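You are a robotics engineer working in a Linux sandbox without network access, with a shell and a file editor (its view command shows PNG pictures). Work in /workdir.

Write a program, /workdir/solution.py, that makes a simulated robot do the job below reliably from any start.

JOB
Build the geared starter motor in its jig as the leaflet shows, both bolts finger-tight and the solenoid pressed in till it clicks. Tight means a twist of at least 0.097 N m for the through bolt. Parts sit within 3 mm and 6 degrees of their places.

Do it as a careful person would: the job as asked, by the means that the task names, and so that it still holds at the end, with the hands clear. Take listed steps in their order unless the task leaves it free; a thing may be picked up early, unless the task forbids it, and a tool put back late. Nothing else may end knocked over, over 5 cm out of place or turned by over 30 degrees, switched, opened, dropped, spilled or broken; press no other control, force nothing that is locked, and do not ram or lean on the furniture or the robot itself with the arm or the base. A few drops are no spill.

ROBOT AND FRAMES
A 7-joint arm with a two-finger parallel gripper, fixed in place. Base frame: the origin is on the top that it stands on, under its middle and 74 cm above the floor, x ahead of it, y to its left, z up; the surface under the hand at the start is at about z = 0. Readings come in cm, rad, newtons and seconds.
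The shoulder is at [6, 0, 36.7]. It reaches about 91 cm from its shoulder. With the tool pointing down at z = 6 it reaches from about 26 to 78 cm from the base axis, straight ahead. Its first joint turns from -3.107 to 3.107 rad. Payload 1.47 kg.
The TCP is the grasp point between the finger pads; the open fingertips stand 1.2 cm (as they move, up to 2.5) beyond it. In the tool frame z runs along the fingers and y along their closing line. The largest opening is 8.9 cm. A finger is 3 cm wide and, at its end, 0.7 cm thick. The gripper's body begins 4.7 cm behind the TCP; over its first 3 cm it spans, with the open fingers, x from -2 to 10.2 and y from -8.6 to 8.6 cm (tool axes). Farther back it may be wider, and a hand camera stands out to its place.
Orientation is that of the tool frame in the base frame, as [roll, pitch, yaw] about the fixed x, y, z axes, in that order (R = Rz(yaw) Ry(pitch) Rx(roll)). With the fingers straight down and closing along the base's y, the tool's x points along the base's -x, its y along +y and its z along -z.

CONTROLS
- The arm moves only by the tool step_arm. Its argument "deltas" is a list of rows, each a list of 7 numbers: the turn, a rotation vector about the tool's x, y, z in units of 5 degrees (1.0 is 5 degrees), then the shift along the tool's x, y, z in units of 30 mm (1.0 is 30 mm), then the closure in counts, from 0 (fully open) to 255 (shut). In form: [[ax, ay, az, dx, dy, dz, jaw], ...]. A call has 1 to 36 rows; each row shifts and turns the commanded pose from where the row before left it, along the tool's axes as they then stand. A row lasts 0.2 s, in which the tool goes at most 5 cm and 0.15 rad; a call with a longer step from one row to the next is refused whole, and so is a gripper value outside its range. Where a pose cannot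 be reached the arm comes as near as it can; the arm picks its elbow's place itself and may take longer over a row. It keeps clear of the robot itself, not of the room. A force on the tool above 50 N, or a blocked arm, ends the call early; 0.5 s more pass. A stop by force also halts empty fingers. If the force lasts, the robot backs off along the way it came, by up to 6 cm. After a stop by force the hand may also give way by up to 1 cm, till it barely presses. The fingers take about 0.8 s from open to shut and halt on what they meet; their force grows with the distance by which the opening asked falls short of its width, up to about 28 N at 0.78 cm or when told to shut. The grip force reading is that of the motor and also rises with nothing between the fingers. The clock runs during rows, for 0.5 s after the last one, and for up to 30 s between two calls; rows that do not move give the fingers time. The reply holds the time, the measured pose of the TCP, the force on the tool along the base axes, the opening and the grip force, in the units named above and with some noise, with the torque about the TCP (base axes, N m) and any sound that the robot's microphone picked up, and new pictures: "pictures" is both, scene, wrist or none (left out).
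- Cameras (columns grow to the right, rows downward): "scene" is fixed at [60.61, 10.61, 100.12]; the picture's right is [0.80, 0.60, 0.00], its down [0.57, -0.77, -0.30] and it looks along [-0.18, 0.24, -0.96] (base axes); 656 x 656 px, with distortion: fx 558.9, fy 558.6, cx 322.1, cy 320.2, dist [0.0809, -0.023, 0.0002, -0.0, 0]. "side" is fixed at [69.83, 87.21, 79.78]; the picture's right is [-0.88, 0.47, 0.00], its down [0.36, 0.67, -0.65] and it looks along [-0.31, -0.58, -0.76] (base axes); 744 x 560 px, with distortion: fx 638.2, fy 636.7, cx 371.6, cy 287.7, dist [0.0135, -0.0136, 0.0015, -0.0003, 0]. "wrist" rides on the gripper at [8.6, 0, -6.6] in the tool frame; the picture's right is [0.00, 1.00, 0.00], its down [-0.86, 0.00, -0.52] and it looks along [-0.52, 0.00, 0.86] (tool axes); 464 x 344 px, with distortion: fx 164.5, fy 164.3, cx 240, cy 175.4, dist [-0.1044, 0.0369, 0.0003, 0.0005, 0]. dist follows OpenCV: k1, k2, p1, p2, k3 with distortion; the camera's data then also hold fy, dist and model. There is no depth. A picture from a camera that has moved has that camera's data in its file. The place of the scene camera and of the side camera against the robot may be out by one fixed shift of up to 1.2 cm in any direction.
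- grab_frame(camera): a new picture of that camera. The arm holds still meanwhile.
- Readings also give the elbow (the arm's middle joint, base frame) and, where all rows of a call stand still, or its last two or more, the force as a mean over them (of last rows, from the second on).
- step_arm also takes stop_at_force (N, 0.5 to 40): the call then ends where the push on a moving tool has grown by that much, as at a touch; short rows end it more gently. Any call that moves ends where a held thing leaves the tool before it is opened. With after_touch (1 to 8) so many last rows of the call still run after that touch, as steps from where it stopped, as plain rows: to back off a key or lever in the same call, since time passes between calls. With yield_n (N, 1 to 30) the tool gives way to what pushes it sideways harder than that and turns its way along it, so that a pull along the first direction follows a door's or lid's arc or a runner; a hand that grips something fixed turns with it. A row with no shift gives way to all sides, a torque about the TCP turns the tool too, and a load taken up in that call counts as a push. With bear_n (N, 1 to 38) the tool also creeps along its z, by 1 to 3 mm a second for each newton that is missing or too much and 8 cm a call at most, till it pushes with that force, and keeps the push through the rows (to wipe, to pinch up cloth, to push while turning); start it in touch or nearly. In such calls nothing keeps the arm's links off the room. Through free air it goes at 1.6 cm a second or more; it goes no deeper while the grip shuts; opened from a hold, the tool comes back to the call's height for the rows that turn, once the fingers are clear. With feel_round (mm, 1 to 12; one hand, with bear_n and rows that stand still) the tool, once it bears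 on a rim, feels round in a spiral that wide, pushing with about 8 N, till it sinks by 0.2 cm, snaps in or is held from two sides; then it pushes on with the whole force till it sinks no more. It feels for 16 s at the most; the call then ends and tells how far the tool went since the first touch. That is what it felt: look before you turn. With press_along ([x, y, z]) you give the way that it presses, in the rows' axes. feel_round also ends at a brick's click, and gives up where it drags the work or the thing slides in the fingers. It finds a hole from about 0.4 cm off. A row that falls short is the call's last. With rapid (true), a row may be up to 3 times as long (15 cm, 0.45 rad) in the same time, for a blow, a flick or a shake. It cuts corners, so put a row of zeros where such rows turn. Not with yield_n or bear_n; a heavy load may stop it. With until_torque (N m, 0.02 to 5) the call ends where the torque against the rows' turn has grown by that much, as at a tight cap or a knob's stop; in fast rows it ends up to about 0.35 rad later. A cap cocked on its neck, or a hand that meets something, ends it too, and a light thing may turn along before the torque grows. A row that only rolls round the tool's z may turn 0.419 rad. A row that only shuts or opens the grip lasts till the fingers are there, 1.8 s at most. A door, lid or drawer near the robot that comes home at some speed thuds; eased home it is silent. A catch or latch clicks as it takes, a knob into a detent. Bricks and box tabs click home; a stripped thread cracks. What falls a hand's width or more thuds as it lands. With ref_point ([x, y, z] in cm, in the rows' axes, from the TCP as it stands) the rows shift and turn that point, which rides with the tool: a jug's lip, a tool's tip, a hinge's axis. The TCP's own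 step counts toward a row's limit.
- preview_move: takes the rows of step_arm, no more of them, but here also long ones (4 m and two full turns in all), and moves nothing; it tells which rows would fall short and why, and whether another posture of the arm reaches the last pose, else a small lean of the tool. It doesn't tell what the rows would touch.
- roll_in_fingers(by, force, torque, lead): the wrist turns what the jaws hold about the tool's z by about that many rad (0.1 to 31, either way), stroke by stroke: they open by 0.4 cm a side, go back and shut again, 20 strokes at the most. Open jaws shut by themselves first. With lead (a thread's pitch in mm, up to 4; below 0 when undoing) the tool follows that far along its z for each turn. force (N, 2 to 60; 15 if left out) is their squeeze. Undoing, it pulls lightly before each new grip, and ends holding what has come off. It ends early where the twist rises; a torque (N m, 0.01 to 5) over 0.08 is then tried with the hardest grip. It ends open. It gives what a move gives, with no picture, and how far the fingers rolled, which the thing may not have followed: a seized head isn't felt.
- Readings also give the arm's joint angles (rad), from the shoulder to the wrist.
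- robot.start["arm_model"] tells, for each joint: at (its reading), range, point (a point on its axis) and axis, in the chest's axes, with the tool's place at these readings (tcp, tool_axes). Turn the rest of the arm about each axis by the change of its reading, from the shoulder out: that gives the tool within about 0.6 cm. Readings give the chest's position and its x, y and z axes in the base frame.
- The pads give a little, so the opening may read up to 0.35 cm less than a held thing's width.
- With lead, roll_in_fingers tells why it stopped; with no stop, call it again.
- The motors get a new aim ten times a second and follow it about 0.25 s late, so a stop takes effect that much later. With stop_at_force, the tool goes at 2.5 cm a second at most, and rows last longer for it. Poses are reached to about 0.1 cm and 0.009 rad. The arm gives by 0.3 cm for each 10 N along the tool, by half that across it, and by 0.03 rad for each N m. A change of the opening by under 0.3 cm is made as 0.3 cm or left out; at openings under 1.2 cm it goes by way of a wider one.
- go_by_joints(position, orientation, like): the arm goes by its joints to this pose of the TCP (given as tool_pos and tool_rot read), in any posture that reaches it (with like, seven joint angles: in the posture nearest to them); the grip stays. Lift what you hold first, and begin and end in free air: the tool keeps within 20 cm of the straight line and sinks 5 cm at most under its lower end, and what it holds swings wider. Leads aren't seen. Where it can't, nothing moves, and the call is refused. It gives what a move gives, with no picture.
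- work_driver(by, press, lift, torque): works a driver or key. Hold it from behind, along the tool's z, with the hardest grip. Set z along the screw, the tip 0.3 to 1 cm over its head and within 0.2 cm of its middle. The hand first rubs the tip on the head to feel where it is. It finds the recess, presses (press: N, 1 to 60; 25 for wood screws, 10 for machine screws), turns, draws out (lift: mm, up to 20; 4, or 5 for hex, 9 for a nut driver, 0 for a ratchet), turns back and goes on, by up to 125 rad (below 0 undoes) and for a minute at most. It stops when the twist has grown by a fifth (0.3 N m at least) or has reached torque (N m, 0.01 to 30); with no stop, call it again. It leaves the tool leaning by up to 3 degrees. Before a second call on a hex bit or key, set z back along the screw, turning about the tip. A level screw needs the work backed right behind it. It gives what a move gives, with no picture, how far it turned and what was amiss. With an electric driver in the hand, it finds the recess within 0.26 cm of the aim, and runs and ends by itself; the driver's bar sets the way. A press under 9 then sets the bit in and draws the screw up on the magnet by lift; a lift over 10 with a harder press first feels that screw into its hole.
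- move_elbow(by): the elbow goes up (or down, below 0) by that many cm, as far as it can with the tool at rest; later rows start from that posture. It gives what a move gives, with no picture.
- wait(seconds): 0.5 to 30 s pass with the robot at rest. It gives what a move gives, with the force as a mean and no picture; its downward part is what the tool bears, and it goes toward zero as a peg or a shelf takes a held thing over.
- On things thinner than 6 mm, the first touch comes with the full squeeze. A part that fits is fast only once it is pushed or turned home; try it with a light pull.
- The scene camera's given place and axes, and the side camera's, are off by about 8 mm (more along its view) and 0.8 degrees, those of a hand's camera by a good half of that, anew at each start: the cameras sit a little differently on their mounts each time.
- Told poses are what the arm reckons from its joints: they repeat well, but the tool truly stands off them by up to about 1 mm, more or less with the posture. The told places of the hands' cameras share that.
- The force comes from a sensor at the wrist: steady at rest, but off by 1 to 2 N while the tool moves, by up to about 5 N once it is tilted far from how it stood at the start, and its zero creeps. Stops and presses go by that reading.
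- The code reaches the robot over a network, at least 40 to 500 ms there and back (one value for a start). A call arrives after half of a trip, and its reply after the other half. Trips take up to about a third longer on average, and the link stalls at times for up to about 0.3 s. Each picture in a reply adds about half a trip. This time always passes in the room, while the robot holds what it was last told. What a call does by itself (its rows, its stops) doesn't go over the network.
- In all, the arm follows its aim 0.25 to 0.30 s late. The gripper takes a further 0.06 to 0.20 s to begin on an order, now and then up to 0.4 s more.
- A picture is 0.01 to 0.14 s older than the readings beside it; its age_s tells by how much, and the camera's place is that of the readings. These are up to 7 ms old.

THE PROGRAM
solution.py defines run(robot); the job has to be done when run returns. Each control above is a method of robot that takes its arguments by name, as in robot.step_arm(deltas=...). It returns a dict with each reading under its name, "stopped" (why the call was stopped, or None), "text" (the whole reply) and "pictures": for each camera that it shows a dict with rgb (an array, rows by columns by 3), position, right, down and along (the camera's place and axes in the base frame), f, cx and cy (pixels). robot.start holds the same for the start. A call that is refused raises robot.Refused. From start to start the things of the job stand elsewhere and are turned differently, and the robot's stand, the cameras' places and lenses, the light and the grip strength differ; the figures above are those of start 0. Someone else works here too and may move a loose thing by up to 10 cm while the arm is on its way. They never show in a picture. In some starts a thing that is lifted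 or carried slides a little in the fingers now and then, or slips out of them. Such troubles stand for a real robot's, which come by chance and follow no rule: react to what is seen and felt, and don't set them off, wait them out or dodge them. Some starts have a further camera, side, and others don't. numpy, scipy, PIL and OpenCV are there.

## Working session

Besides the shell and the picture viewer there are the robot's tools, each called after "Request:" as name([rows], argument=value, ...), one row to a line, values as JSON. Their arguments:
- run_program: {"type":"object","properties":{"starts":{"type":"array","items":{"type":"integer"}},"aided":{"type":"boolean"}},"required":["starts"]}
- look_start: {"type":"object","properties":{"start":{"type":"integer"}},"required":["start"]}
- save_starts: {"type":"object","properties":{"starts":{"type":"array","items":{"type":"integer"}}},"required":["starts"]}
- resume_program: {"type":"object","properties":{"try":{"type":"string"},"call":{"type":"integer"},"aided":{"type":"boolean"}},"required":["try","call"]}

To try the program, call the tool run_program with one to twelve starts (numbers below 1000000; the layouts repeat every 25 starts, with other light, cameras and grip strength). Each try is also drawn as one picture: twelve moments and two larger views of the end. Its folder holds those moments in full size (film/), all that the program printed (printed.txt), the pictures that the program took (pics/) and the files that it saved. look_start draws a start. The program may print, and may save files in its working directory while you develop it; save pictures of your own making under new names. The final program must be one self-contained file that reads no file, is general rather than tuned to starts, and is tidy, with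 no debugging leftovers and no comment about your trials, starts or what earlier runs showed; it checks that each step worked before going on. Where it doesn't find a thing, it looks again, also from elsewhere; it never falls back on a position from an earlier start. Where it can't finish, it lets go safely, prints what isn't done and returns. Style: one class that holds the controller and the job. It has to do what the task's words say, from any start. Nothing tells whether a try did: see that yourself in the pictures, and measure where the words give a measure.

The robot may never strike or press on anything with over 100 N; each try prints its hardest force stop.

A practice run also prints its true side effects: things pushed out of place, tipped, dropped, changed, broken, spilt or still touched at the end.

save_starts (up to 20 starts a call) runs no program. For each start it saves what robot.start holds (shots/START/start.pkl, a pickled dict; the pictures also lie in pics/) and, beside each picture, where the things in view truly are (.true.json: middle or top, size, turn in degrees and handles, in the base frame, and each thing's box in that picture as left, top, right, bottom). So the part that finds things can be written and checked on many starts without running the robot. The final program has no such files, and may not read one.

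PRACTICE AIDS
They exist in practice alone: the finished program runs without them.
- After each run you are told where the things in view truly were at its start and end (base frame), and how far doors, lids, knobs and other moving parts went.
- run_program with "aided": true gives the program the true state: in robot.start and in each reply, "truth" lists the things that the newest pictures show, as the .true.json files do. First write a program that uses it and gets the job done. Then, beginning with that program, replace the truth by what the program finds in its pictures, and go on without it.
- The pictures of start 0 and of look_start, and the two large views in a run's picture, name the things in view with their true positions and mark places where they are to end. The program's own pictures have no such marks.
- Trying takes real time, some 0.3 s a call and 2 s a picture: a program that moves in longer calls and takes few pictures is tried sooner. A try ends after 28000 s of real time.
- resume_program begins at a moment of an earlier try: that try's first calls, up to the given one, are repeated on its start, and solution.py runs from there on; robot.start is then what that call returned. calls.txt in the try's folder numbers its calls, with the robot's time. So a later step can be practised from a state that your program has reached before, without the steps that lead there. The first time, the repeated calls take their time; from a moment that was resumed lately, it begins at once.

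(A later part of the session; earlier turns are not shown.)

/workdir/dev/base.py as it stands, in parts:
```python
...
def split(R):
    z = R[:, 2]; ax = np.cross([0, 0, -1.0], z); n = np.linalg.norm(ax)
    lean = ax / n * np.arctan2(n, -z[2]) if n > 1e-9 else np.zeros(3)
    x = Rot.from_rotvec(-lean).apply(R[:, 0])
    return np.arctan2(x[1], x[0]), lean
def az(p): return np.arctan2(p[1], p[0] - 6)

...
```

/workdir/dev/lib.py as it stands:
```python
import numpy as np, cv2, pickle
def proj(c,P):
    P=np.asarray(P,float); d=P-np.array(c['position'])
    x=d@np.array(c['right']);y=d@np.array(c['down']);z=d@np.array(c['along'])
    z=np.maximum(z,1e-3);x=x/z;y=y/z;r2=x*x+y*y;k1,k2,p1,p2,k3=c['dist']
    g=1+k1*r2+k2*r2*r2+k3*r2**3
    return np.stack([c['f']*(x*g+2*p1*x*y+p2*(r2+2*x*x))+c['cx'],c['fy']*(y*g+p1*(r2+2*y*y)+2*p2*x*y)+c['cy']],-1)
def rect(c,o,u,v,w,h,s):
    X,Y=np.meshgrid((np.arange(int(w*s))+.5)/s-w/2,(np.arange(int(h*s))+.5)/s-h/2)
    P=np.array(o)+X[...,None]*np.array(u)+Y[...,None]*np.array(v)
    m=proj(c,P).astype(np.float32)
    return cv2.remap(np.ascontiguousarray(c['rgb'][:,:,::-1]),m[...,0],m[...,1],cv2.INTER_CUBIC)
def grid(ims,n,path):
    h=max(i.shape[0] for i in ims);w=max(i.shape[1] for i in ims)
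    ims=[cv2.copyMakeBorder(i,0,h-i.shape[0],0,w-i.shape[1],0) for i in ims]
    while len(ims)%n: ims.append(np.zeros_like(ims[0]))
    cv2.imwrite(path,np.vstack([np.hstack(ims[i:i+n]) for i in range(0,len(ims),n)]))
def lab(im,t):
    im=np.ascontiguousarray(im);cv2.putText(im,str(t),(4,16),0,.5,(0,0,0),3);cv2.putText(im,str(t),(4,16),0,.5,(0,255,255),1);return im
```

Request:
run_program(starts=[7], aided=true)

```text
start 7: the program ran to its end; ended at 195 s after 159 calls; force stops 0; side effects: none; picture: runs/006_start7/film.png
truly, at the start (base frame, cm): drive shaft middle [39.0, -4.5, 3.5], turned 108.0 degrees; planet gear middle [60.0, -12.6, 0.5], turned 114.0 degrees; planet gear middle [76.6, -17.4, 0.5], turned 141.0 degrees; planet gear middle [57.2, -18.0, 0.5], turned 8.0 degrees; ring gear middle [50.2, 4.7, 1.2], turned -94.0 degrees; gear shield middle [55.0, -6.9, 0.7], turned 88.0 degrees; armature middle [27.4, -6.6, 7.6], turned 135.0 degrees; field casing middle [51.9, -37.1, 4.1], turned 16.0 degrees; brush plate middle [68.5, -16.2, 0.7], turned 70.0 degrees; end cover middle [69.4, -31.0, 1.6], turned 125.0 degrees; through bolt middle [27.4, 6.9, 6.3], turned 135.0 degrees; through bolt middle [22.8, 2.3, 6.3], turned 135.0 degrees; solenoid middle [38.4, 4.5, 7.9], turned 135.0 degrees
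truly, at the end (base frame, cm): drive shaft middle [39.0, -4.5, 3.5], turned 108.0 degrees; planet gear middle [60.0, -12.6, 0.5], turned 114.0 degrees; planet gear middle [76.6, -17.4, 0.5], turned 141.0 degrees; planet gear middle [57.2, -18.0, 0.5], turned 8.0 degrees; ring gear middle [50.2, 4.7, 1.2], turned -94.0 degrees; gear shield middle [55.0, -6.9, 0.7], turned 88.0 degrees; armature middle [27.4, -6.6, 7.6], turned 135.0 degrees; field casing middle [51.9, -37.1, 4.1], turned 16.0 degrees; brush plate middle [68.5, -16.2, 0.7], turned 70.0 degrees; end cover middle [69.4, -31.0, 1.6], turned 125.0 degrees; through bolt middle [27.4, 6.9, 6.3], turned 135.0 degrees; through bolt middle [22.8, 2.3, 6.3], turned 135.0 degrees; solenoid middle [38.4, 4.5, 7.9], turned 135.0 degrees
...........................................................................................................................................................................................................................................................................................................................................................................................................................................................................................................................................................................................................................................................................................................................................................................................................................................................................................................................................................................................................................................................................................................................................................................................................................................................................................................................................................................................................................................................................................................................................................................................................................................................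........................................................................................................................................................................................................................................................................................................................................................................................................................................................................................................................................................................................................................................................................................................................................................................................................................................................................................................................................
```

```bash
cd /workdir; cut -c1-200 runs/006_start7/printed.txt | awk 'NR<10 || NR>78' | head -32; python3 - <<'E'
import sys; sys.path.insert(0,'/workdir/dev')
from lib import *
S=pickle.load(open('/workdir/runs/006_start7/shots.pkl','rb'))
ims=[]
for tag,c,o,T in S:
    if tag.startswith('jaw') or tag=='jig': continue
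    t=[x for x in T if x['name']==tag]; t=min(t,key=lambda x:np.hypot(*(np.array(x['centre'][:2])-o['tool_pos'][:2])))
    P=np.array(t['centre']); 
    if tag in('armature','through bolt','solenoid'): P[2]=t['foot_top_z'][1]-2
    x,y=proj(c,P); r={'planet gear':15,'drive shaft':25,'through bolt':25,'end cover':60,'field casing':50}.get(tag,38)
    im=cv2.getRectSubPix(np.ascontiguousarray(c['rgb'][:,:,::-1]),(2*r,2*r),(x,y))
    ims.append(lab(cv2.resize(im,(320,320),interpolation=cv2.INTER_CUBIC),tag))
for k in (1,4,8):
    c=S[k][1]; ims.append(cv2.resize(c['rgb'][20:300,100:380,::-1],(320,320),interpolation=cv2.INTER_CUBIC))
for tag,c,o,T in S:
    if tag in('jaw120','jaw200','jaw255'): ims.append(cv2.resize(c['rgb'][160:320,160:320,::-1],(320,320),interpolation=cv2.INTER_CUBIC))
grid(ims,6,'dev/a.png')
E
```

```text
move [40.17  9.92 34.  ] err [-0.02 -0.04  0.02] [0. 0. 0.] q [ 1.283 -0.627 -0.834  2.367 -0.476  1.265 -2.435] t 0.8 F [-0.1, -0.2, 0.1] 8.88 []
move [ 41.54 -13.67  34.  ] err [-0.   -0.1  -0.05] [-0.002 -0.002  0.001] q [ 0.822 -0.635 -0.995  2.286 -0.545  1.279 -2.032] t 3.2 F [-0.2, 0.0, 0.0] 8.88 []
move [ 43.14 -16.21  24.  ] err [-0.02 -0.05  0.03] [-0.     0.003 -0.002] q [ 1.019 -0.489 -1.372  2.375 -0.593  0.963 -2.093] t 4.4 F [0.2, 0.1, 0.3] 8.88 []
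move [ 43.14 -16.21  24.  ] err [-0.03 -0.02  0.02] [-0.002  0.    -0.001] q [ 1.014 -0.49  -1.368  2.379 -0.597  0.96  -2.091] t 5.2 F [-0.1, -0.1, 0.0] 8.88 ['mean force: [-0.09, 0.03, -0.05]']
move [ 41.54 -13.67  13.5 ] err [-0.07  0.02  0.01] [-0.002  0.    -0.001] q [ 1.408 -0.438 -1.855  2.529 -0.764  0.627 -1.948] t 6.7 F [-0.2, -0.2, -0.3] 8.88 []
move [ 41.54 -13.67  13.5 ] err [-0.07  0.02  0.01] [-0.002  0.    -0.001] q [ 1.408 -0.438 -1.854  2.529 -0.764  0.627 -1.95 ] t 7.4 F [-0.2, 0.0, 0.1] 8.88 ['mean force: [-0.2, 0.02, -0.03]']
move [ 44.74 -18.75  15.5 ] err [-0.04  0.03 -0.04] [-0.002  0.002 -0.001] q [ 1.459 -0.527 -1.92   2.342 -0.754  0.757 -2.046] t 8.5 F [-0.5, 0.4, 0.2] 8.88 []
move [ 44.74 -18.75  15.5 ] err [-0.07  0.04  0.  ] [-0.002  0.    -0.001] q [ 1.456 -0.524 -1.916  2.346 -0.754  0.756 -2.044] t 9.3 F [-0.3, 0.0, 0.0] 8.88 ['mean force: [-0.19, 0.04, 0.03]']
move [ 39.64 -15.99  24.  ] err [-0.04  0.07 -0.04] [ 0.002  0.005 -0.   ] q [ 0.611 -0.387 -1.038  2.508 -0.428  0.887 -0.995] t 12.2 F [-0.2, -0.2, 0.1] 8.88 []
move [27.4  6.9 18. ] err [-0.26 -0.14 -0.09] [-0.002  0.002 -0.   ] q [ 1.229 -1.197 -1.14   2.986 -1.091  1.264 -1.332] t 161.6 F [-0.4, 0.0, -0.1] 8.88 []
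move [38.4  4.5 18. ] err [-0.29 -0.1  -0.09] [-0.004 -0.004 -0.001] q [ 1.492 -1.033 -1.386  2.651 -1.152  1.182 -1.271] t 163.7 F [-0.1, 0.1, -0.1] 8.88 []
move [38.4  4.5 14.2] err [-0.32 -0.08 -0.12] [-0.002 -0.004 -0.001] q [ 1.56  -1.002 -1.543  2.66  -1.264  1.086 -1.229] t 164.5 F [-0.3, 0.1, 0.2] 8.88 []
move [38.4  4.5 14.2] err [-0.34 -0.11 -0.12] [ 0.     0.002 -0.002] q [ 1.536 -0.679 -1.539  2.686 -1.051  0.808  0.744] t 168.7 F [-0.2, -0.1, 0.0] 8.88 []
move [38.4  4.5 14.2] err [-0.33 -0.06 -0.1 ] [ 0.002  0.002 -0.006] q [ 1.388 -0.257 -1.346  2.747 -0.532  0.513  2.48 ] t 173.2 F [-0.5, 0.1, -0.2] 8.88 []
move [38.4  4.5 20. ] err [-0.25 -0.16 -0.09] [ 0.004 -0.    -0.006] q [ 1.148 -0.511 -1.063  2.698 -0.634  0.812  2.567] t 174.3 F [-0.1, 0.1, -0.1] 8.88 []
move [38.4  4.5 20. ] err [-0.26 -0.18 -0.11] [ 0.002  0.002 -0.006] q [ 1.15  -0.51  -1.065  2.698 -0.632  0.813  2.566] t 175.4 F [-0.4, 0.1, -0.4] 7.48 ['mean force: [-0.21, 0.02, -0.22]']
move [38.4  4.5 20. ] err [-0.26 -0.17 -0.1 ] [ 0.004  0.002 -0.006] q [ 1.15  -0.51  -1.065  2.698 -0.632  0.813  2.566] t 176.2 F [-0.1, -0.1, -0.3] 7.48 ['mean force: [-0.24, 0.01, -0.18]']
move [38.4  4.5 20. ] err [-0.26 -0.18 -0.11] [ 0.004  0.002 -0.006] q [ 1.15  -0.51  -1.065  2.698 -0.632  0.813  2.566] t 177.3 F [-0.4, -0.1, -0.4] 6.09 ['mean force: [-0.23, -0.04, -0.23]']
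move [38.4  4.5 20. ] err [-0.26 -0.18 -0.11] [ 0.004  0.002 -0.006] q [ 1.15  -0.51  -1.065  2.698 -0.632  0.813  2.566] t 178.1 F [-0.2, 0.0, -0.1] 6.09 ['mean force: [-0.21, -0.03, -0.21]']
move [38.4  4.5 20. ] err [-0.26 -0.18 -0.11] [ 0.004  0.002 -0.006] q [ 1.15  -0.51  -1.065  2.698 -0.632  0.813  2.566] t 179.4 F [-0.2, -0.1, -0.2] 4.68 ['mean force: [-0.19, -0.04, -0.24]']
move [38.4  4.5 20. ] err [-0.26 -0.18 -0.11] [ 0.004  0.002 -0.006] q [ 1.15  -0.51  -1.065  2.698 -0.632  0.813  2.566] t 180.2 F [-0.2, -0.2, -0.2] 4.68 ['mean force: [-0.2, 0.0, -0.24]']
move [38.4  4.5 20. ] err [-0.26 -0.18 -0.12] [ 0.004  0.002 -0.006] q [ 1.15  -0.51  -1.065  2.698 -0.632  0.813  2.566] t 181.3 F [-0.3, 0.1, -0.3] 3.28 ['mean force: [-0.21, -0.03, -0.24]']
move [38.4  4.5 20. ] err [-0.26 -0.18 -0.11] [ 0.004 -0.    -0.006] q [ 1.15  -0.51  -1.065  2.698 -0.632  0.813  2.566] t 182.1 F [-0.1, 0.0, -0.2] 3.28 ['mean force: [-0.19, -0.04, -0.23]']
move [38.4  4.5 20. ] err [-0.26 -0.18 -0.12] [ 0.004  0.002 -0.006] q [ 1.15  -0.51  -1.065  2.698 -0.632  0.813  2.566] t 183.3 F [-0.1, -0.2, -0.3] 1.89 ['mean force: [-0.21, -0.07, -0.23]']
move [38.4  4.5 20. ] err [-0.26 -0.18 -0.12] [ 0.004 -0.    -0.006] q [ 1.15  -0.51  -1.065  2.698 -0.632  0.813  2.566] t 184.2 F [-0.4, 0.0, -0.4] 1.89 ['mean force: [-0.21, -0.07, -0.23]']
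move [38.4  4.5 20. ] err [-0.26 -0.18 -0.12] [ 0.004  0.002 -0.006] q [ 1.15  -0.51  -1.065  2.698 -0.632  0.813  2.566] t 185.2 F [-0.3, 0.1, -0.3] 0.8 ['mean force: [-0.18, -0.08, -0.22]']
move [38.4  4.5 20. ] err [-0.26 -0.18 -0.12] [ 0.004 -0.    -0.006] q [ 1.15  -0.51  -1.065  2.698 -0.632  0.813  2.566] t 186.0 F [-0.3, -0.1, -0.2] 0.8 ['mean force: [-0.18, -0.08, -0.23]']
move [38.4  4.5 20. ] err [-0.25 -0.18 -0.13] [ 0.004 -0.    -0.006] q [ 1.15  -0.51  -1.066  2.698 -0.632  0.812  2.566] t 187.1 F [-0.2, -0.2, -0.1] 0.0 ['mean force: [-0.17, -0.08, -0.23]']
move [38.4  4.5 20. ] err [-0.25 -0.18 -0.13] [ 0.004 -0.    -0.006] q [ 1.15  -0.51  -1.066  2.698 -0.632  0.812  2.566] t 187.9 F [-0.2, -0.2, -0.1] 0.0 ['mean force: [-0.2, -0.03, -0.3]']
move [38.4  4.5 20. ] err [-0.26 -0.17 -0.06] [ 0.004 -0.    -0.006] q [ 1.148 -0.513 -1.061  2.697 -0.632  0.817  2.566] t 189.2 F [-0.2, -0.1, -0.2] 1.89 ['mean force: [-0.25, -0.07, -0.28]']
move [38.4  4.5 20. ] err [-0.26 -0.17 -0.06] [ 0.004 -0.    -0.006] q [ 1.148 -0.513 -1.061  2.697 -0.632  0.817  2.566] t 190.0 F [-0.3, 0.0, -0.4] 1.89 ['mean force: [-0.19, -0.05, -0.34]']
move [38.4  4.5 20. ] err [-0.26 -0.17 -0.06] [ 0.004 -0.    -0.006] q [ 1.148 -0.511 -1.063  2.697 -0.632  0.817  2.566] t 191.5 F [-0.2, -0.3, -0.4] 4.68 ['mean force: [-0.17, -0.07, -0.33]']
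```

View /workdir/dev/a.png

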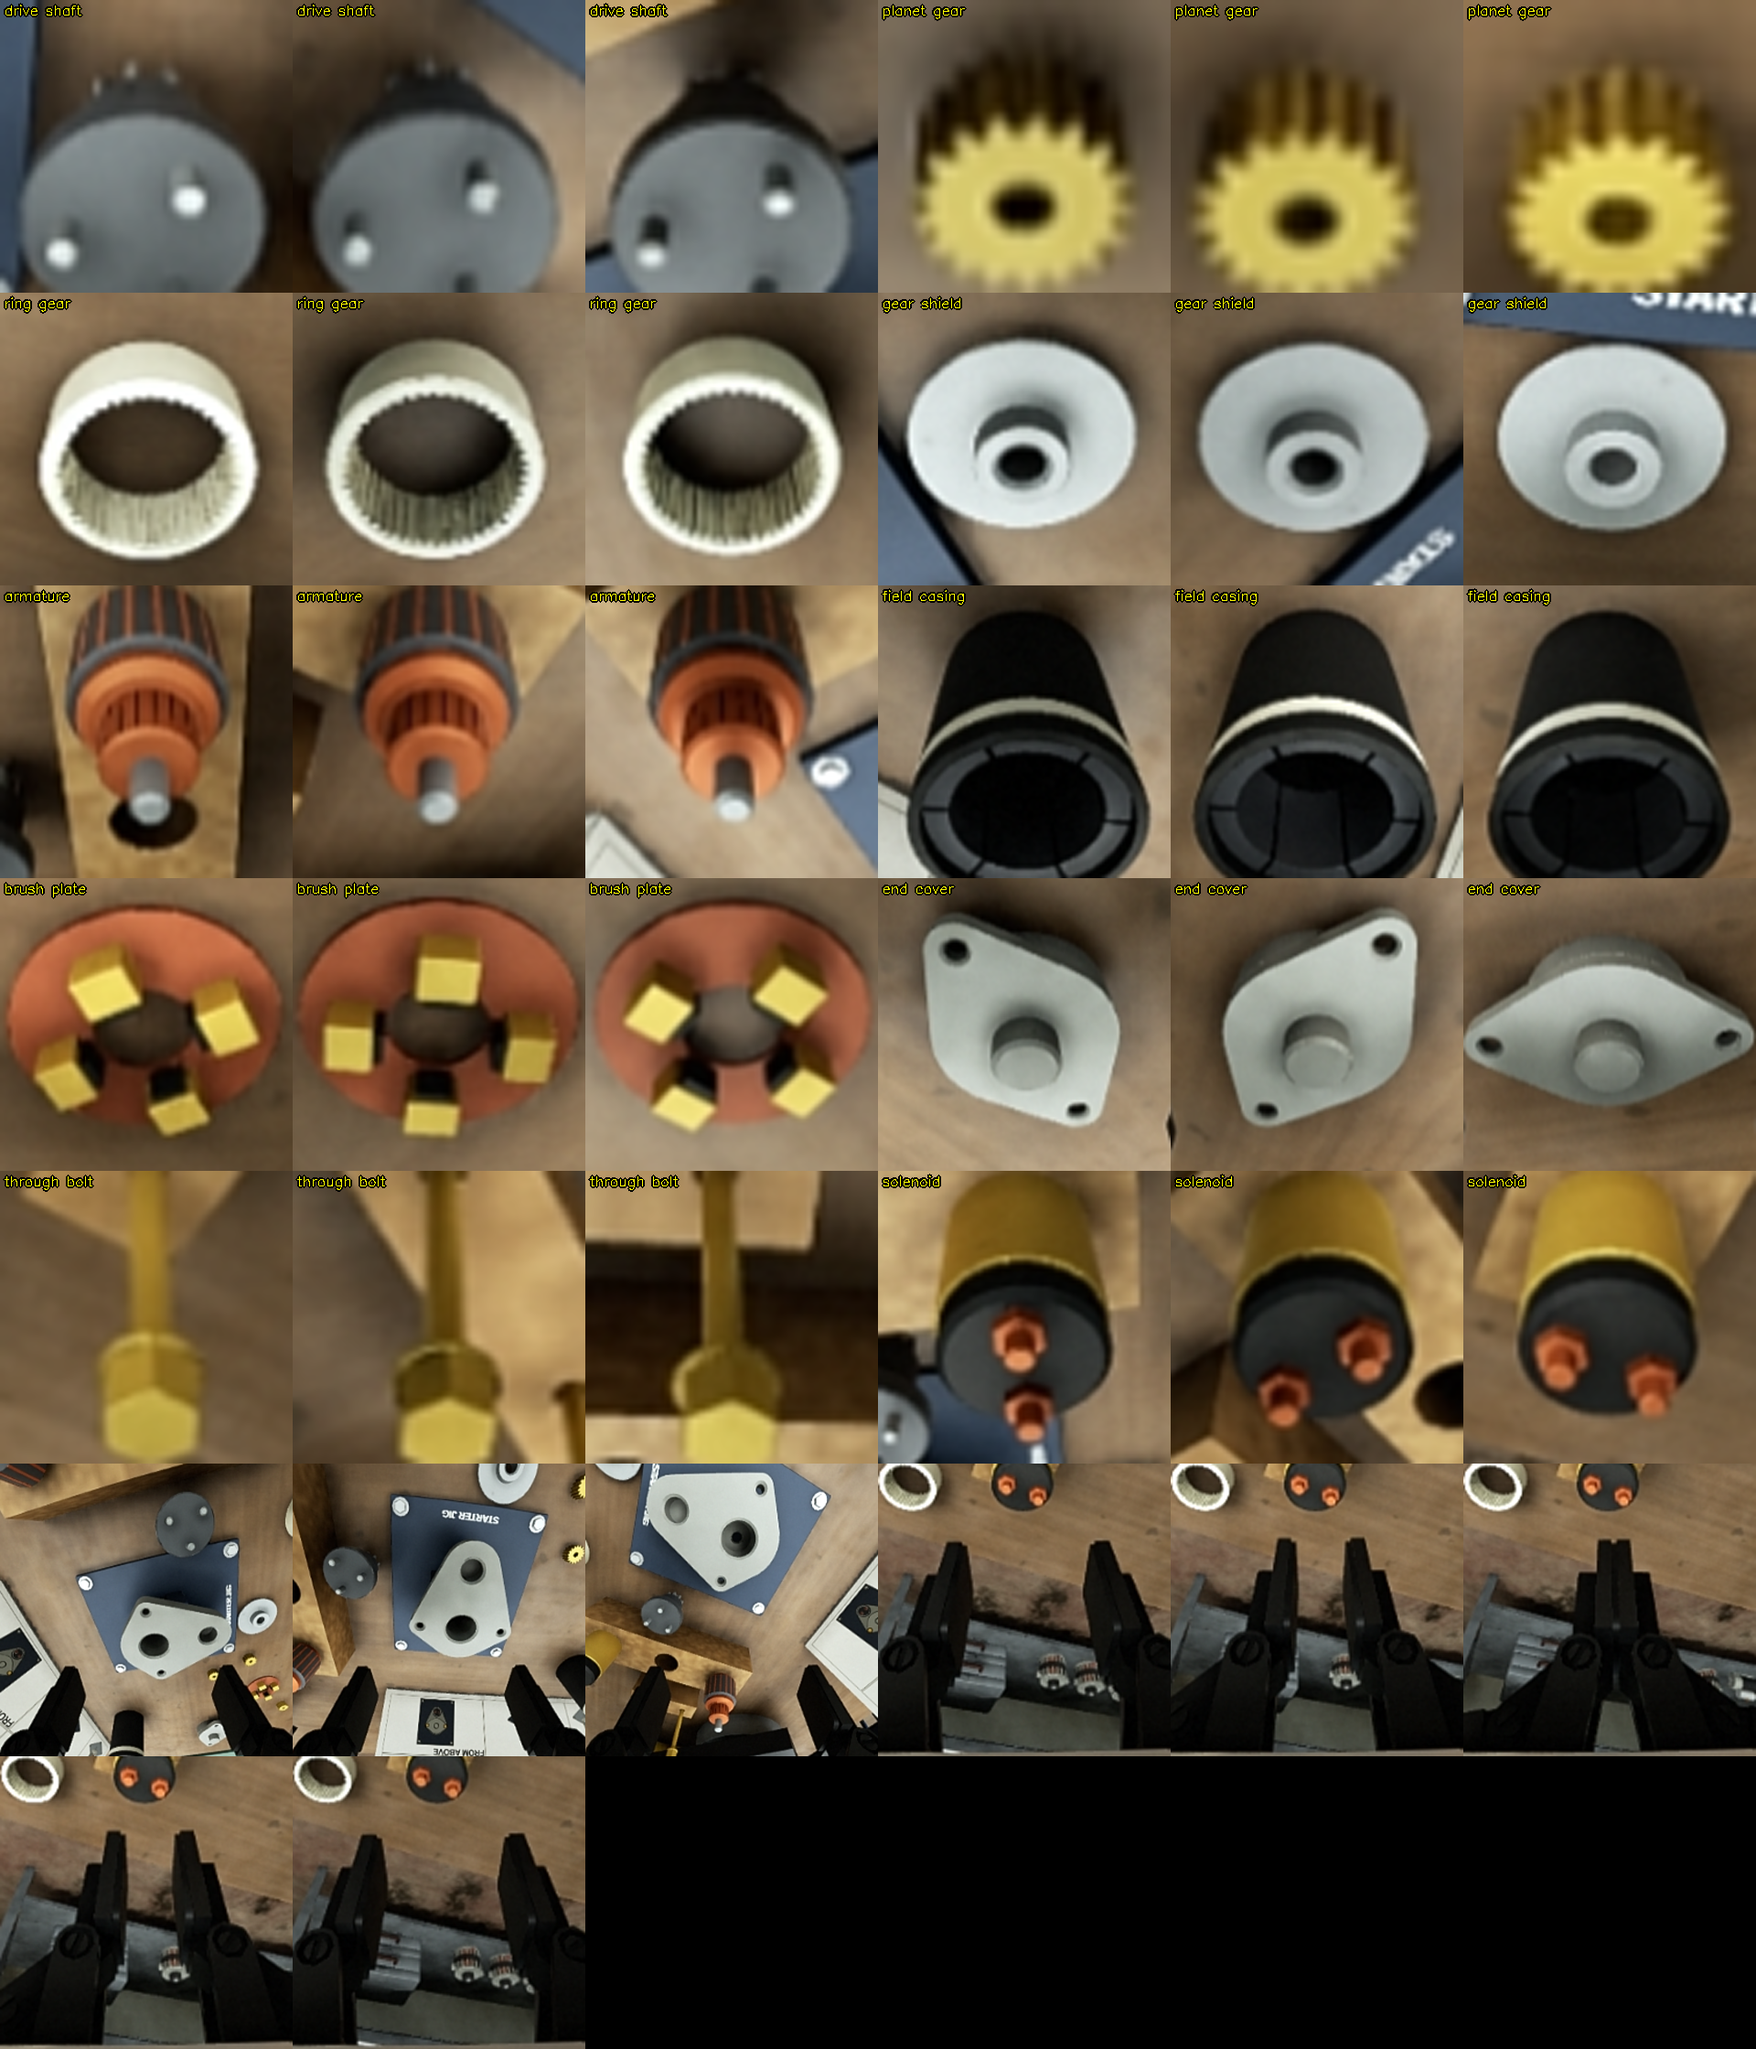

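```bash
cd /workdir
cat > dev/cal0.py <<'E'
import sys; sys.path.insert(0,'/workdir/dev')
from lib import *
from scipy.spatial.transform import Rotation as Rot
from scipy.optimize import least_squares
S=pickle.load(open('/workdir/runs/006_start7/shots.pkl','rb'))
M=[]
for tag,c,o,T in S:
    R=Rot.from_euler('xyz',o['tool_rot']).as_matrix();C=np.array([c['right'],c['down'],c['along']]).T
    M.append(np.r_[R.T@(c['position']-o['tool_pos']),(R.T@C).ravel()])
M=np.array(M);np.set_printoptions(precision=4,suppress=True,linewidth=200)
print(M.mean(0),M.std(0),sep='\n')
th=np.radians(135);u=np.array([np.cos(th),np.sin(th),0]);v=np.array([-u[1],u[0],0])
ims=[rect(c,np.array([41.54,-13.67,8])-2*v,u,-v,14,14,26) for tag,c,o,T in S if tag=='jig']
grid(ims,5,'/workdir/dev/a.png')
E
python3 dev/cal0.py
```

```text
[ 8.6472 -0.0986 -6.6507 -0.0004 -0.856  -0.5169  1.     -0.0004 -0.0001 -0.0001 -0.5169  0.856 ]
[0.0188 0.0239 0.017  0.0007 0.0004 0.0006 0.     0.0008 0.0006 0.0007 0.0006 0.0004]
```

View /workdir/dev/a.png

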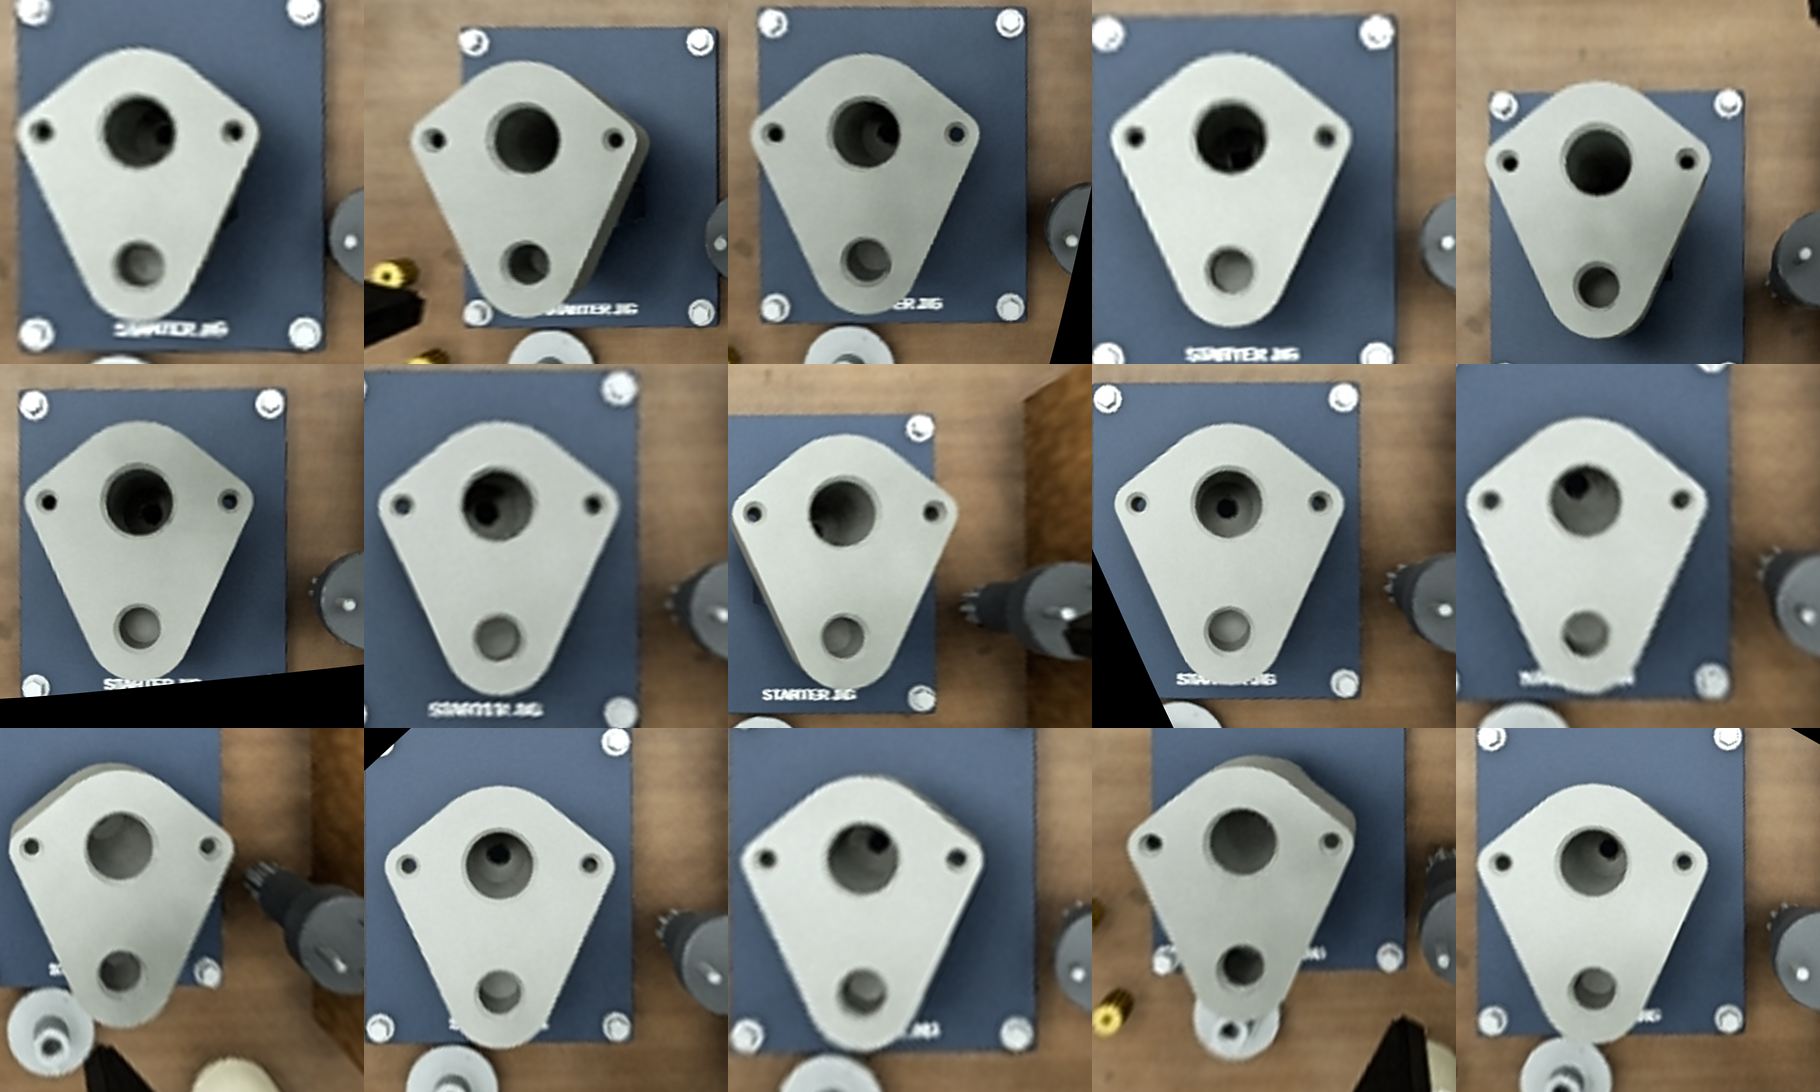

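```bash
cd /workdir; cat >> dev/lib.py <<'E'
from scipy.spatial.transform import Rotation as Rot
from scipy.optimize import least_squares
from scipy import ndimage as ndi
np.set_printoptions(precision=3,suppress=True,linewidth=200)
def corr(c,m):
    C=np.array([c['right'],c['down'],c['along']]).T
    d=dict(c);d['position']=c['position']+C@m[:3];C=C@Rot.from_rotvec(m[3:6]).as_matrix()
    d['right'],d['down'],d['along']=C.T
    if len(m)>6:
        d['f']=c['f']*(1+m[6]);d['fy']=c['fy']*(1+m[7]);d['cx']=c['cx']+m[8];d['cy']=c['cy']+m[9];d['dist']=c['dist']+np.array([m[10],m[11],0,0,0])
    return d
def samp(c,p):
    if 'sp' not in c: c['sp']=[ndi.spline_filter(c['rgb'][...,k].astype(float)) for k in range(3)]
    return np.stack([ndi.map_coordinates(s,[p[...,1],p[...,0]],prefilter=False,mode='nearest') for s in c['sp']],-1)
def edges(c,p,n,pol,r):
    t=np.arange(-r-.5,r+.51,.25)
    v=samp(c,p[:,None]+t[None,:,None]*n[:,None])
    d=v[:,:-4]-v[:,4:];t=t[2:-2]
    s=np.linalg.norm(d,axis=2)/1.73*np.where(pol[:,None]==0,1,(d.sum(2)*pol[:,None]>0))
    pk=np.zeros_like(s);pk[:,1:-1]=s[:,1:-1]*(s[:,1:-1]>=s[:,2:])*(s[:,1:-1]>=s[:,:-2])
    k=(pk*np.exp(-(t/r)**2)).argmax(1).clip(1,len(t)-2);i=np.arange(len(p))
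    a,b,e=s[i,k-1],s[i,k],s[i,k+1]
    off=t[k]+.25*np.clip(.5*(a-e)/np.minimum(a-2*b+e,-1e-6),-1,1)
    h,w=c['rgb'].shape[:2]
    ok=(pk[i,k]>8)&(p[:,0]>4)&(p[:,1]>4)&(p[:,0]<w-5)&(p[:,1]<h-5)
    return p+off[:,None]*n,ok,b
def circ(x,y,z,r,n=36,a0=0,a1=360):
    a=np.radians(np.linspace(a0,a1,n,endpoint=False)+(a1-a0)/n/2);N=np.c_[np.cos(a),np.sin(a),0*a]
    return np.array([x,y,z])+r*N,N
def seg(a,b,z,n=10):
    a=np.array([*a,z]);b=np.array([*b,z]);t=(np.arange(n)+.5)/n;d=(b-a)/np.linalg.norm(b-a)
    return a+t[:,None]*(b-a),np.tile([d[1],-d[0],0],(n,1))
def hull(cs,z,n=10):
    out=[];ang=[]
    for a,b in zip(cs,cs[1:]+cs[:1]):
        d=np.subtract(b[:2],a[:2]);ang.append(np.arctan2(d[1],d[0])-np.arccos((a[2]-b[2])/np.linalg.norm(d)))
        N=np.array([np.cos(ang[-1]),np.sin(ang[-1])]);out.append(seg(a[:2]+N*a[2],b[:2]+N*b[2],z,n))
    for i,a in enumerate(cs):
        a0=np.degrees(ang[i-1]);out.append(circ(a[0],a[1],z,a[2],n,a0,a0+(np.degrees(ang[i])-a0)%360))
    return np.vstack([o[0] for o in out]),np.vstack([o[1] for o in out])
def bundle(views,model,par,free,mount,fitmount=0,ranges=(8,6,4,3,2,1.5,1.5),draw=None,zoom=4):
    """model(par)-> list of (P,N,pol,side) ; side: 0 all, 1 only normals facing camera, -1 only away"""
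    par=dict(par);mount=np.array(mount,float)
    def unpack(x):
        p=dict(par);p.update(zip(free,x));m=mount.copy();m[:fitmount]=x[len(free):];return p,m
    def geo(p):
        F=model(p);R=Rot.from_rotvec([0,0,p['yaw']]).as_matrix()
        P=np.vstack([f[0] for f in F])@R.T+[p['x'],p['y'],p.get('z',0)];N=np.vstack([f[1] for f in F])@R.T
        return P,N,np.concatenate([np.full(len(f[0]),f[2]) for f in F]),np.concatenate([np.full(len(f[0]),f[3]) for f in F]),np.concatenate([np.full(len(f[0]),i) for i,f in enumerate(F)])
    x=np.r_[[par[k] for k in free],mount[:fitmount]]
    for c in views: samp(c,np.zeros((1,2)))
    for r in ranges:
        p,m=unpack(x);P,N,pol,side,fid=geo(p);obs=[]
        for c in views:
            d=corr(c,m);q=proj(d,P);t=proj(d,P+.01*np.cross([0,0,1],N))-q;n=np.c_[t[:,1],-t[:,0]];n/=np.linalg.norm(n,axis=1)[:,None]
            n*=np.sign(((proj(d,P+.01*N)-q)*n).sum(1))[:,None]
            e,ok,s=edges(c,q,n,pol,r);D=d['position']-P;fc=(D*N).sum(1)/np.linalg.norm(D,axis=1)
            ok&=(side==0)|(fc*side>0.03)
            obs.append((ok,e[ok],n[ok]))
        def res(x,sep=False):
            p,m=unpack(x);P=geo(p)[0]
            o=[((proj(corr(c,m),P[ok])-e)*n).sum(1) for c,(ok,e,n) in zip(views,obs)]
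            return o if sep else np.concatenate(o+[(x-x0)*np.r_[[.1 if k in('x','y','z','yaw') or r<3.5 else 30 for k in free],np.full(fitmount,.1)]])
        x0=x.copy();x=least_squares(res,x,loss='cauchy',f_scale=r/6,x_scale='jac',max_nfev=15).x
    p,m=unpack(x);R=res(x,True)
    print('mad/view',np.array([1.48*np.median(abs(r)) for r in R]))
    f=np.concatenate([fid[o[0]] for o in obs]);a=np.concatenate(R)
    print('mad/feat',np.array([1.48*np.median(abs(a[f==i])) if (f==i).any() else -1 for i in range(fid.max()+1)]))
    print({k:round(float(p[k]),3) for k in free});
    if fitmount: print('mount',np.round(m,5).tolist())
    if draw is not None:
        P=geo(p)[0]
        for c,(ok,e,n) in zip(views,obs):
            q=proj(corr(c,m),P);lo=np.floor(q.min(0)-6).astype(int).clip(0);hi=np.ceil(q.max(0)+6).astype(int);z=zoom/max(hi-lo) if zoom>30 else zoom
            im=cv2.resize(c['rgb'][lo[1]:hi[1],lo[0]:hi[0],::-1],None,fx=z,fy=z,interpolation=cv2.INTER_CUBIC)
            for a in q[ok]: cv2.circle(im,tuple(np.round(((a-lo+.5)*z-.5)*16).astype(int).tolist()),16,(0,0,255),-1,cv2.LINE_AA,4)
            draw.append(im)
    return p,m
E
cat > dev/cal1.py <<'E'
import sys; sys.path.insert(0,'/workdir/dev')
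from lib import *
S=pickle.load(open('/workdir/runs/006_start7/shots.pkl','rb'))
V=[c for tag,c,o,T in S if tag=='jig']
def house(p):
    return [(*hull([np.array(a) for a in([p['e'],0,p['re']],[0,0,p['R']],[-p['e'],0,p['re']],[0,-p['s'],p['rs']])],p['h']),1,-1),
     (*hull([np.array(a) for a in([p['e'],0,p['re']+p['f']],[0,0,p['R']+p['f']],[-p['e'],0,p['re']+p['f']],[0,-p['s'],p['rs']+p['f']])],p['h']),1,1),
     (*circ(0,0,p['h']-p['c1'],p['r1']),-1,0),(*circ(0,-p['s'],p['h']-p['c2'],p['r2']),-1,0),
     (*circ(p['e'],0,p['h']-p['c3'],p['r3'],12),-1,0),(*circ(-p['e'],0,p['h']-p['c3'],p['r3'],12),-1,0)]
def full(p):
    a,b,c=p['pw'],p['pb'],p['pf'];K=[(a,c),(a,b),(-a,b),(-a,c)]
    F=[(*seg(K[i],K[(i+1)%4],p['pz'],20),0,-1) for i in range(4)]
    for sx,y in((1,b-p['si']),(-1,b-p['si']),(1,c+p['si']),(-1,c+p['si'])): F.append((*circ(sx*(a-p['si']),y,p['sz'],p['sr'],16),1,0))
    return house(p)+F
par=dict(x=42.8,y=-14.9,z=0,yaw=np.radians(135),h=7.0,e=3.9,re=1.0,R=3.2,s=5.3,rs=2.2,f=0,c1=.1,c2=.1,c3=.1,r1=1.35,r2=.9,r3=.35,pw=7.7,pb=5.7,pf=-12.6,pz=.5,si=1.0,sz=.6,sr=.75)
p,m=bundle(V,house,par,['x','y','z','yaw'],np.zeros(12),3,ranges=(10,8,6,4))
G=['x','y','yaw','e','re','R','s','rs','f','c1','c2','c3','r1','r2','r3']
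p,m=bundle(V,house,p,G+['z'],m,6,ranges=(4,3,2,1.5))
p['h']+=p['z'];p['z']=0
pickle.dump((p,m),open('/workdir/dev/c7.pkl','wb'))
th=p['yaw'];u=np.array([np.cos(th),np.sin(th),0]);v=np.array([-u[1],u[0],0])
ims=[rect(corr(c,m),np.array([p['x'],p['y'],.5])-2*v,u,-v,24,24,20) for c in V[0::3]]
for im in ims:
    for k in range(0,480,40): cv2.line(im,(k,0),(k,480),(255,255,0),1);cv2.line(im,(0,k),(600,k),(255,255,0),1)
grid(ims[:3],3,'/workdir/dev/a.png')
E
time python3 dev/cal1.py
```

```text
mad/view [0.991 1.012 1.247 0.931 1.309 0.793 1.065 2.08  1.374 1.132 0.839 1.553 0.951 1.382 1.053]
mad/feat [1.221 1.65  1.264 0.922 1.101 1.05 ]
{'x': 43.094, 'y': -14.795, 'z': -5.426, 'yaw': 2.357}
mount [0.06962, -2.71025, 4.15869, 0.0, 0.0, 0.0, 0.0, 0.0, 0.0, 0.0, 0.0, 0.0]
mad/view [0.571 0.473 0.581 0.521 0.142 0.153 0.145 0.406 0.459 0.22  0.198 0.199 0.536 0.451 0.493]
mad/feat [0.255 0.376 0.297 0.38  0.31  0.322]
{'x': 43.155, 'y': -14.835, 'yaw': 2.358, 'e': 4.004, 're': 1.002, 'R': 3.497, 's': 5.582, 'rs': 2.313, 'f': 0.017, 'c1': 0.228, 'c2': 0.241, 'c3': 0.247, 'r1': 1.485, 'r2': 0.94, 'r3': 0.334, 'z': -0.23}
mount [-0.09851, 0.13976, -0.73766, 0.00493, 0.00815, 0.00562, 0.0, 0.0, 0.0, 0.0, 0.0, 0.0]
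real	0m3.285s
user	0m4.504s
sys	0m0.225s
```

View /workdir/dev/a.png

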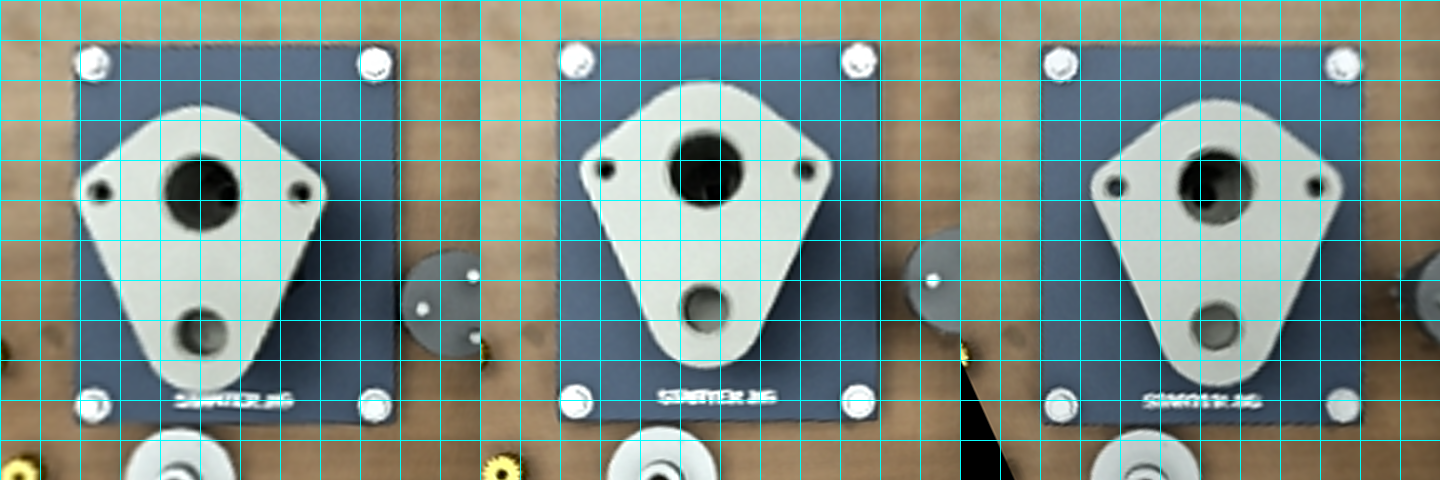

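```bash
cd /workdir; cat > dev/cal2.py <<'E'
exec(open('/workdir/dev/cal1.py').read().split('par=dict')[0])
p,m=pickle.load(open('/workdir/dev/c7.pkl','rb'))
p.update(pw=8,pb=7.8,pf=-11.1,si=.95,sr=.85)
G=['x','y','yaw','e','re','R','s','rs','f','c1','c2','c3','r1','r2','r3','h','pw','pb','pf','si','sz','sr']
p,m=bundle(V,full,p,G,m,6,ranges=(4,3,2,1.5))
p2,m2=bundle(V,full,p,G,m,12,ranges=(2,1.5,1.5))
pickle.dump((p,m),open('/workdir/dev/c7b.pkl','wb'))
import io,contextlib
for c,s in zip(V,S):
    with contextlib.redirect_stdout(io.StringIO()) as f: q,mm=bundle([c],full,p,['x','y','z','yaw'],m,0,ranges=(2,1.5,1.5))
    with contextlib.redirect_stdout(io.StringIO()) as g: _,mm=bundle([c],full,p,[],m,6,ranges=(2,1.5,1.5))
    print(np.array([q[k]-p[k] for k in('x','y','z','yaw')]),f.getvalue().split('\n')[0],g.getvalue().split('\n')[0],np.array(s[2]['joint angles']),(mm-m)[3:6]*1000)
E
time python3 dev/cal2.py
```

```text
mad/view [0.439 0.428 0.547 0.496 0.234 0.168 0.175 0.411 0.484 0.207 0.228 0.222 0.489 0.459 0.475]
mad/feat [0.262 0.374 0.298 0.393 0.33  0.341 0.665 0.324 0.301 0.511 0.277 0.286 0.361 0.282]
{'x': 43.155, 'y': -14.836, 'yaw': 2.358, 'e': 4.005, 're': 1.001, 'R': 3.497, 's': 5.584, 'rs': 2.313, 'f': 0.02, 'c1': 0.233, 'c2': 0.244, 'c3': 0.25, 'r1': 1.486, 'r2': 0.941, 'r3': 0.334, 'h': 5.889, 'pw': 7.836, 'pb': 7.458, 'pf': -11.003, 'si': 1.038, 'sz': 0.765, 'sr': 0.803}
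mount [-0.1055, -0.32839, 0.01157, 0.00426, 0.00857, 0.00558, 0.0, 0.0, 0.0, 0.0, 0.0, 0.0]
mad/view [0.447 0.435 0.531 0.509 0.212 0.168 0.171 0.398 0.461 0.214 0.231 0.235 0.477 0.453 0.485]
mad/feat [0.271 0.388 0.3   0.367 0.324 0.327 0.67  0.35  0.28  0.453 0.273 0.315 0.349 0.261]
{'x': 43.157, 'y': -14.838, 'yaw': 2.358, 'e': 4.009, 're': 1.003, 'R': 3.501, 's': 5.589, 'rs': 2.316, 'f': 0.017, 'c1': 0.231, 'c2': 0.24, 'c3': 0.248, 'r1': 1.488, 'r2': 0.941, 'r3': 0.334, 'h': 5.889, 'pw': 7.852, 'pb': 7.471, 'pf': -11.029, 'si': 1.044, 'sz': 0.77, 'sr': 0.804}
mount [-0.10601, -0.3481, 0.06171, 0.00613, 0.00751, 0.00558, -0.00409, -0.00316, -0.19345, -0.50316, 0.00101, -0.00021]
[-0.053 -0.055 -0.009 -0.001] mad/view [0.179] mad/view [0.185] [ 1.014 -0.49  -1.368  2.379 -0.597  0.96  -2.091] [ 0.503 -3.345 -1.875]
[ 0.005 -0.042  0.026  0.   ] mad/view [0.182] mad/view [0.167] [ 1.408 -0.438 -1.854  2.529 -0.764  0.627 -1.95 ] [-1.498 -0.061  0.23 ]
[-0.003 -0.063  0.003 -0.   ] mad/view [0.149] mad/view [0.149] [ 1.456 -0.524 -1.916  2.346 -0.754  0.756 -2.044] [ 0.675  0.126 -0.111]
[-0.047 -0.055  0.026 -0.001] mad/view [0.181] mad/view [0.182] [ 0.614 -0.386 -1.04   2.506 -0.426  0.887 -0.998] [-1.738 -0.345 -1.523]
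[0.022 0.03  0.032 0.   ] mad/view [0.164] mad/view [0.152] [ 0.77   0.237 -1.082  2.559  0.443  0.513 -1.581] [-1.291 -0.18   0.267]
[ 0.002 -0.006  0.003  0.001] mad/view [0.129] mad/view [0.125] [ 1.014  0.065 -1.52   2.62   0.131  0.522 -1.503] [-0.517 -1.517  0.408]
[-0.003 -0.004  0.026  0.   ] mad/view [0.164] mad/view [0.156] [ 1.548  0.714 -1.97   2.545  0.761  1.065 -0.6  ] [-3.18   0.412  0.453]
[ 0.042  0.012 -0.007  0.001] mad/view [0.166] mad/view [0.15] [ 1.047  0.553 -1.335  2.512  0.906  0.707 -0.654] [-2.367 -1.136  0.245]
[0.044 0.017 0.029 0.001] mad/view [0.161] mad/view [0.148] [ 1.497  0.541 -1.742  2.717  0.867  0.728 -0.632] [-1.969 -0.56   0.2  ]
[-0.01  -0.007 -0.    -0.   ] mad/view [0.191] mad/view [0.187] [ 1.421  0.873 -1.841  2.445  0.913  1.204  0.616] [ 1.528  0.701 -0.057]
[ 0.006  0.021 -0.02  -0.   ] mad/view [0.19] mad/view [0.171] [ 1.112  0.838 -1.428  2.473  1.143  0.941  0.447] [-2.219  0.509 -0.151]
[-0.006  0.011  0.025  0.   ] mad/view [0.179] mad/view [0.166] [ 1.375  0.831 -1.548  2.524  1.096  0.981  0.621] [-1.035 -0.737  0.011]
[-0.084  0.017  0.015  0.   ] mad/view [0.158] mad/view [0.166] [ 1.22   1.018 -1.761  2.323  1.035  1.325  1.775] [-0.101 -2.112 -0.666]
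[ 0.013  0.049 -0.024  0.   ] mad/view [0.203] mad/view [0.198] [ 1.141  1.051 -1.485  2.463  1.283  1.121  1.63 ] [-1.618 -0.783  0.167]
[-0.042  0.031 -0.009  0.   ] mad/view [0.164] mad/view [0.165] [ 1.096  1.051 -1.477  2.286  1.213  1.171  1.772] [-0.247 -0.655  0.099]
real	0m7.155s
user	0m10.131s
sys	0m0.133s
```

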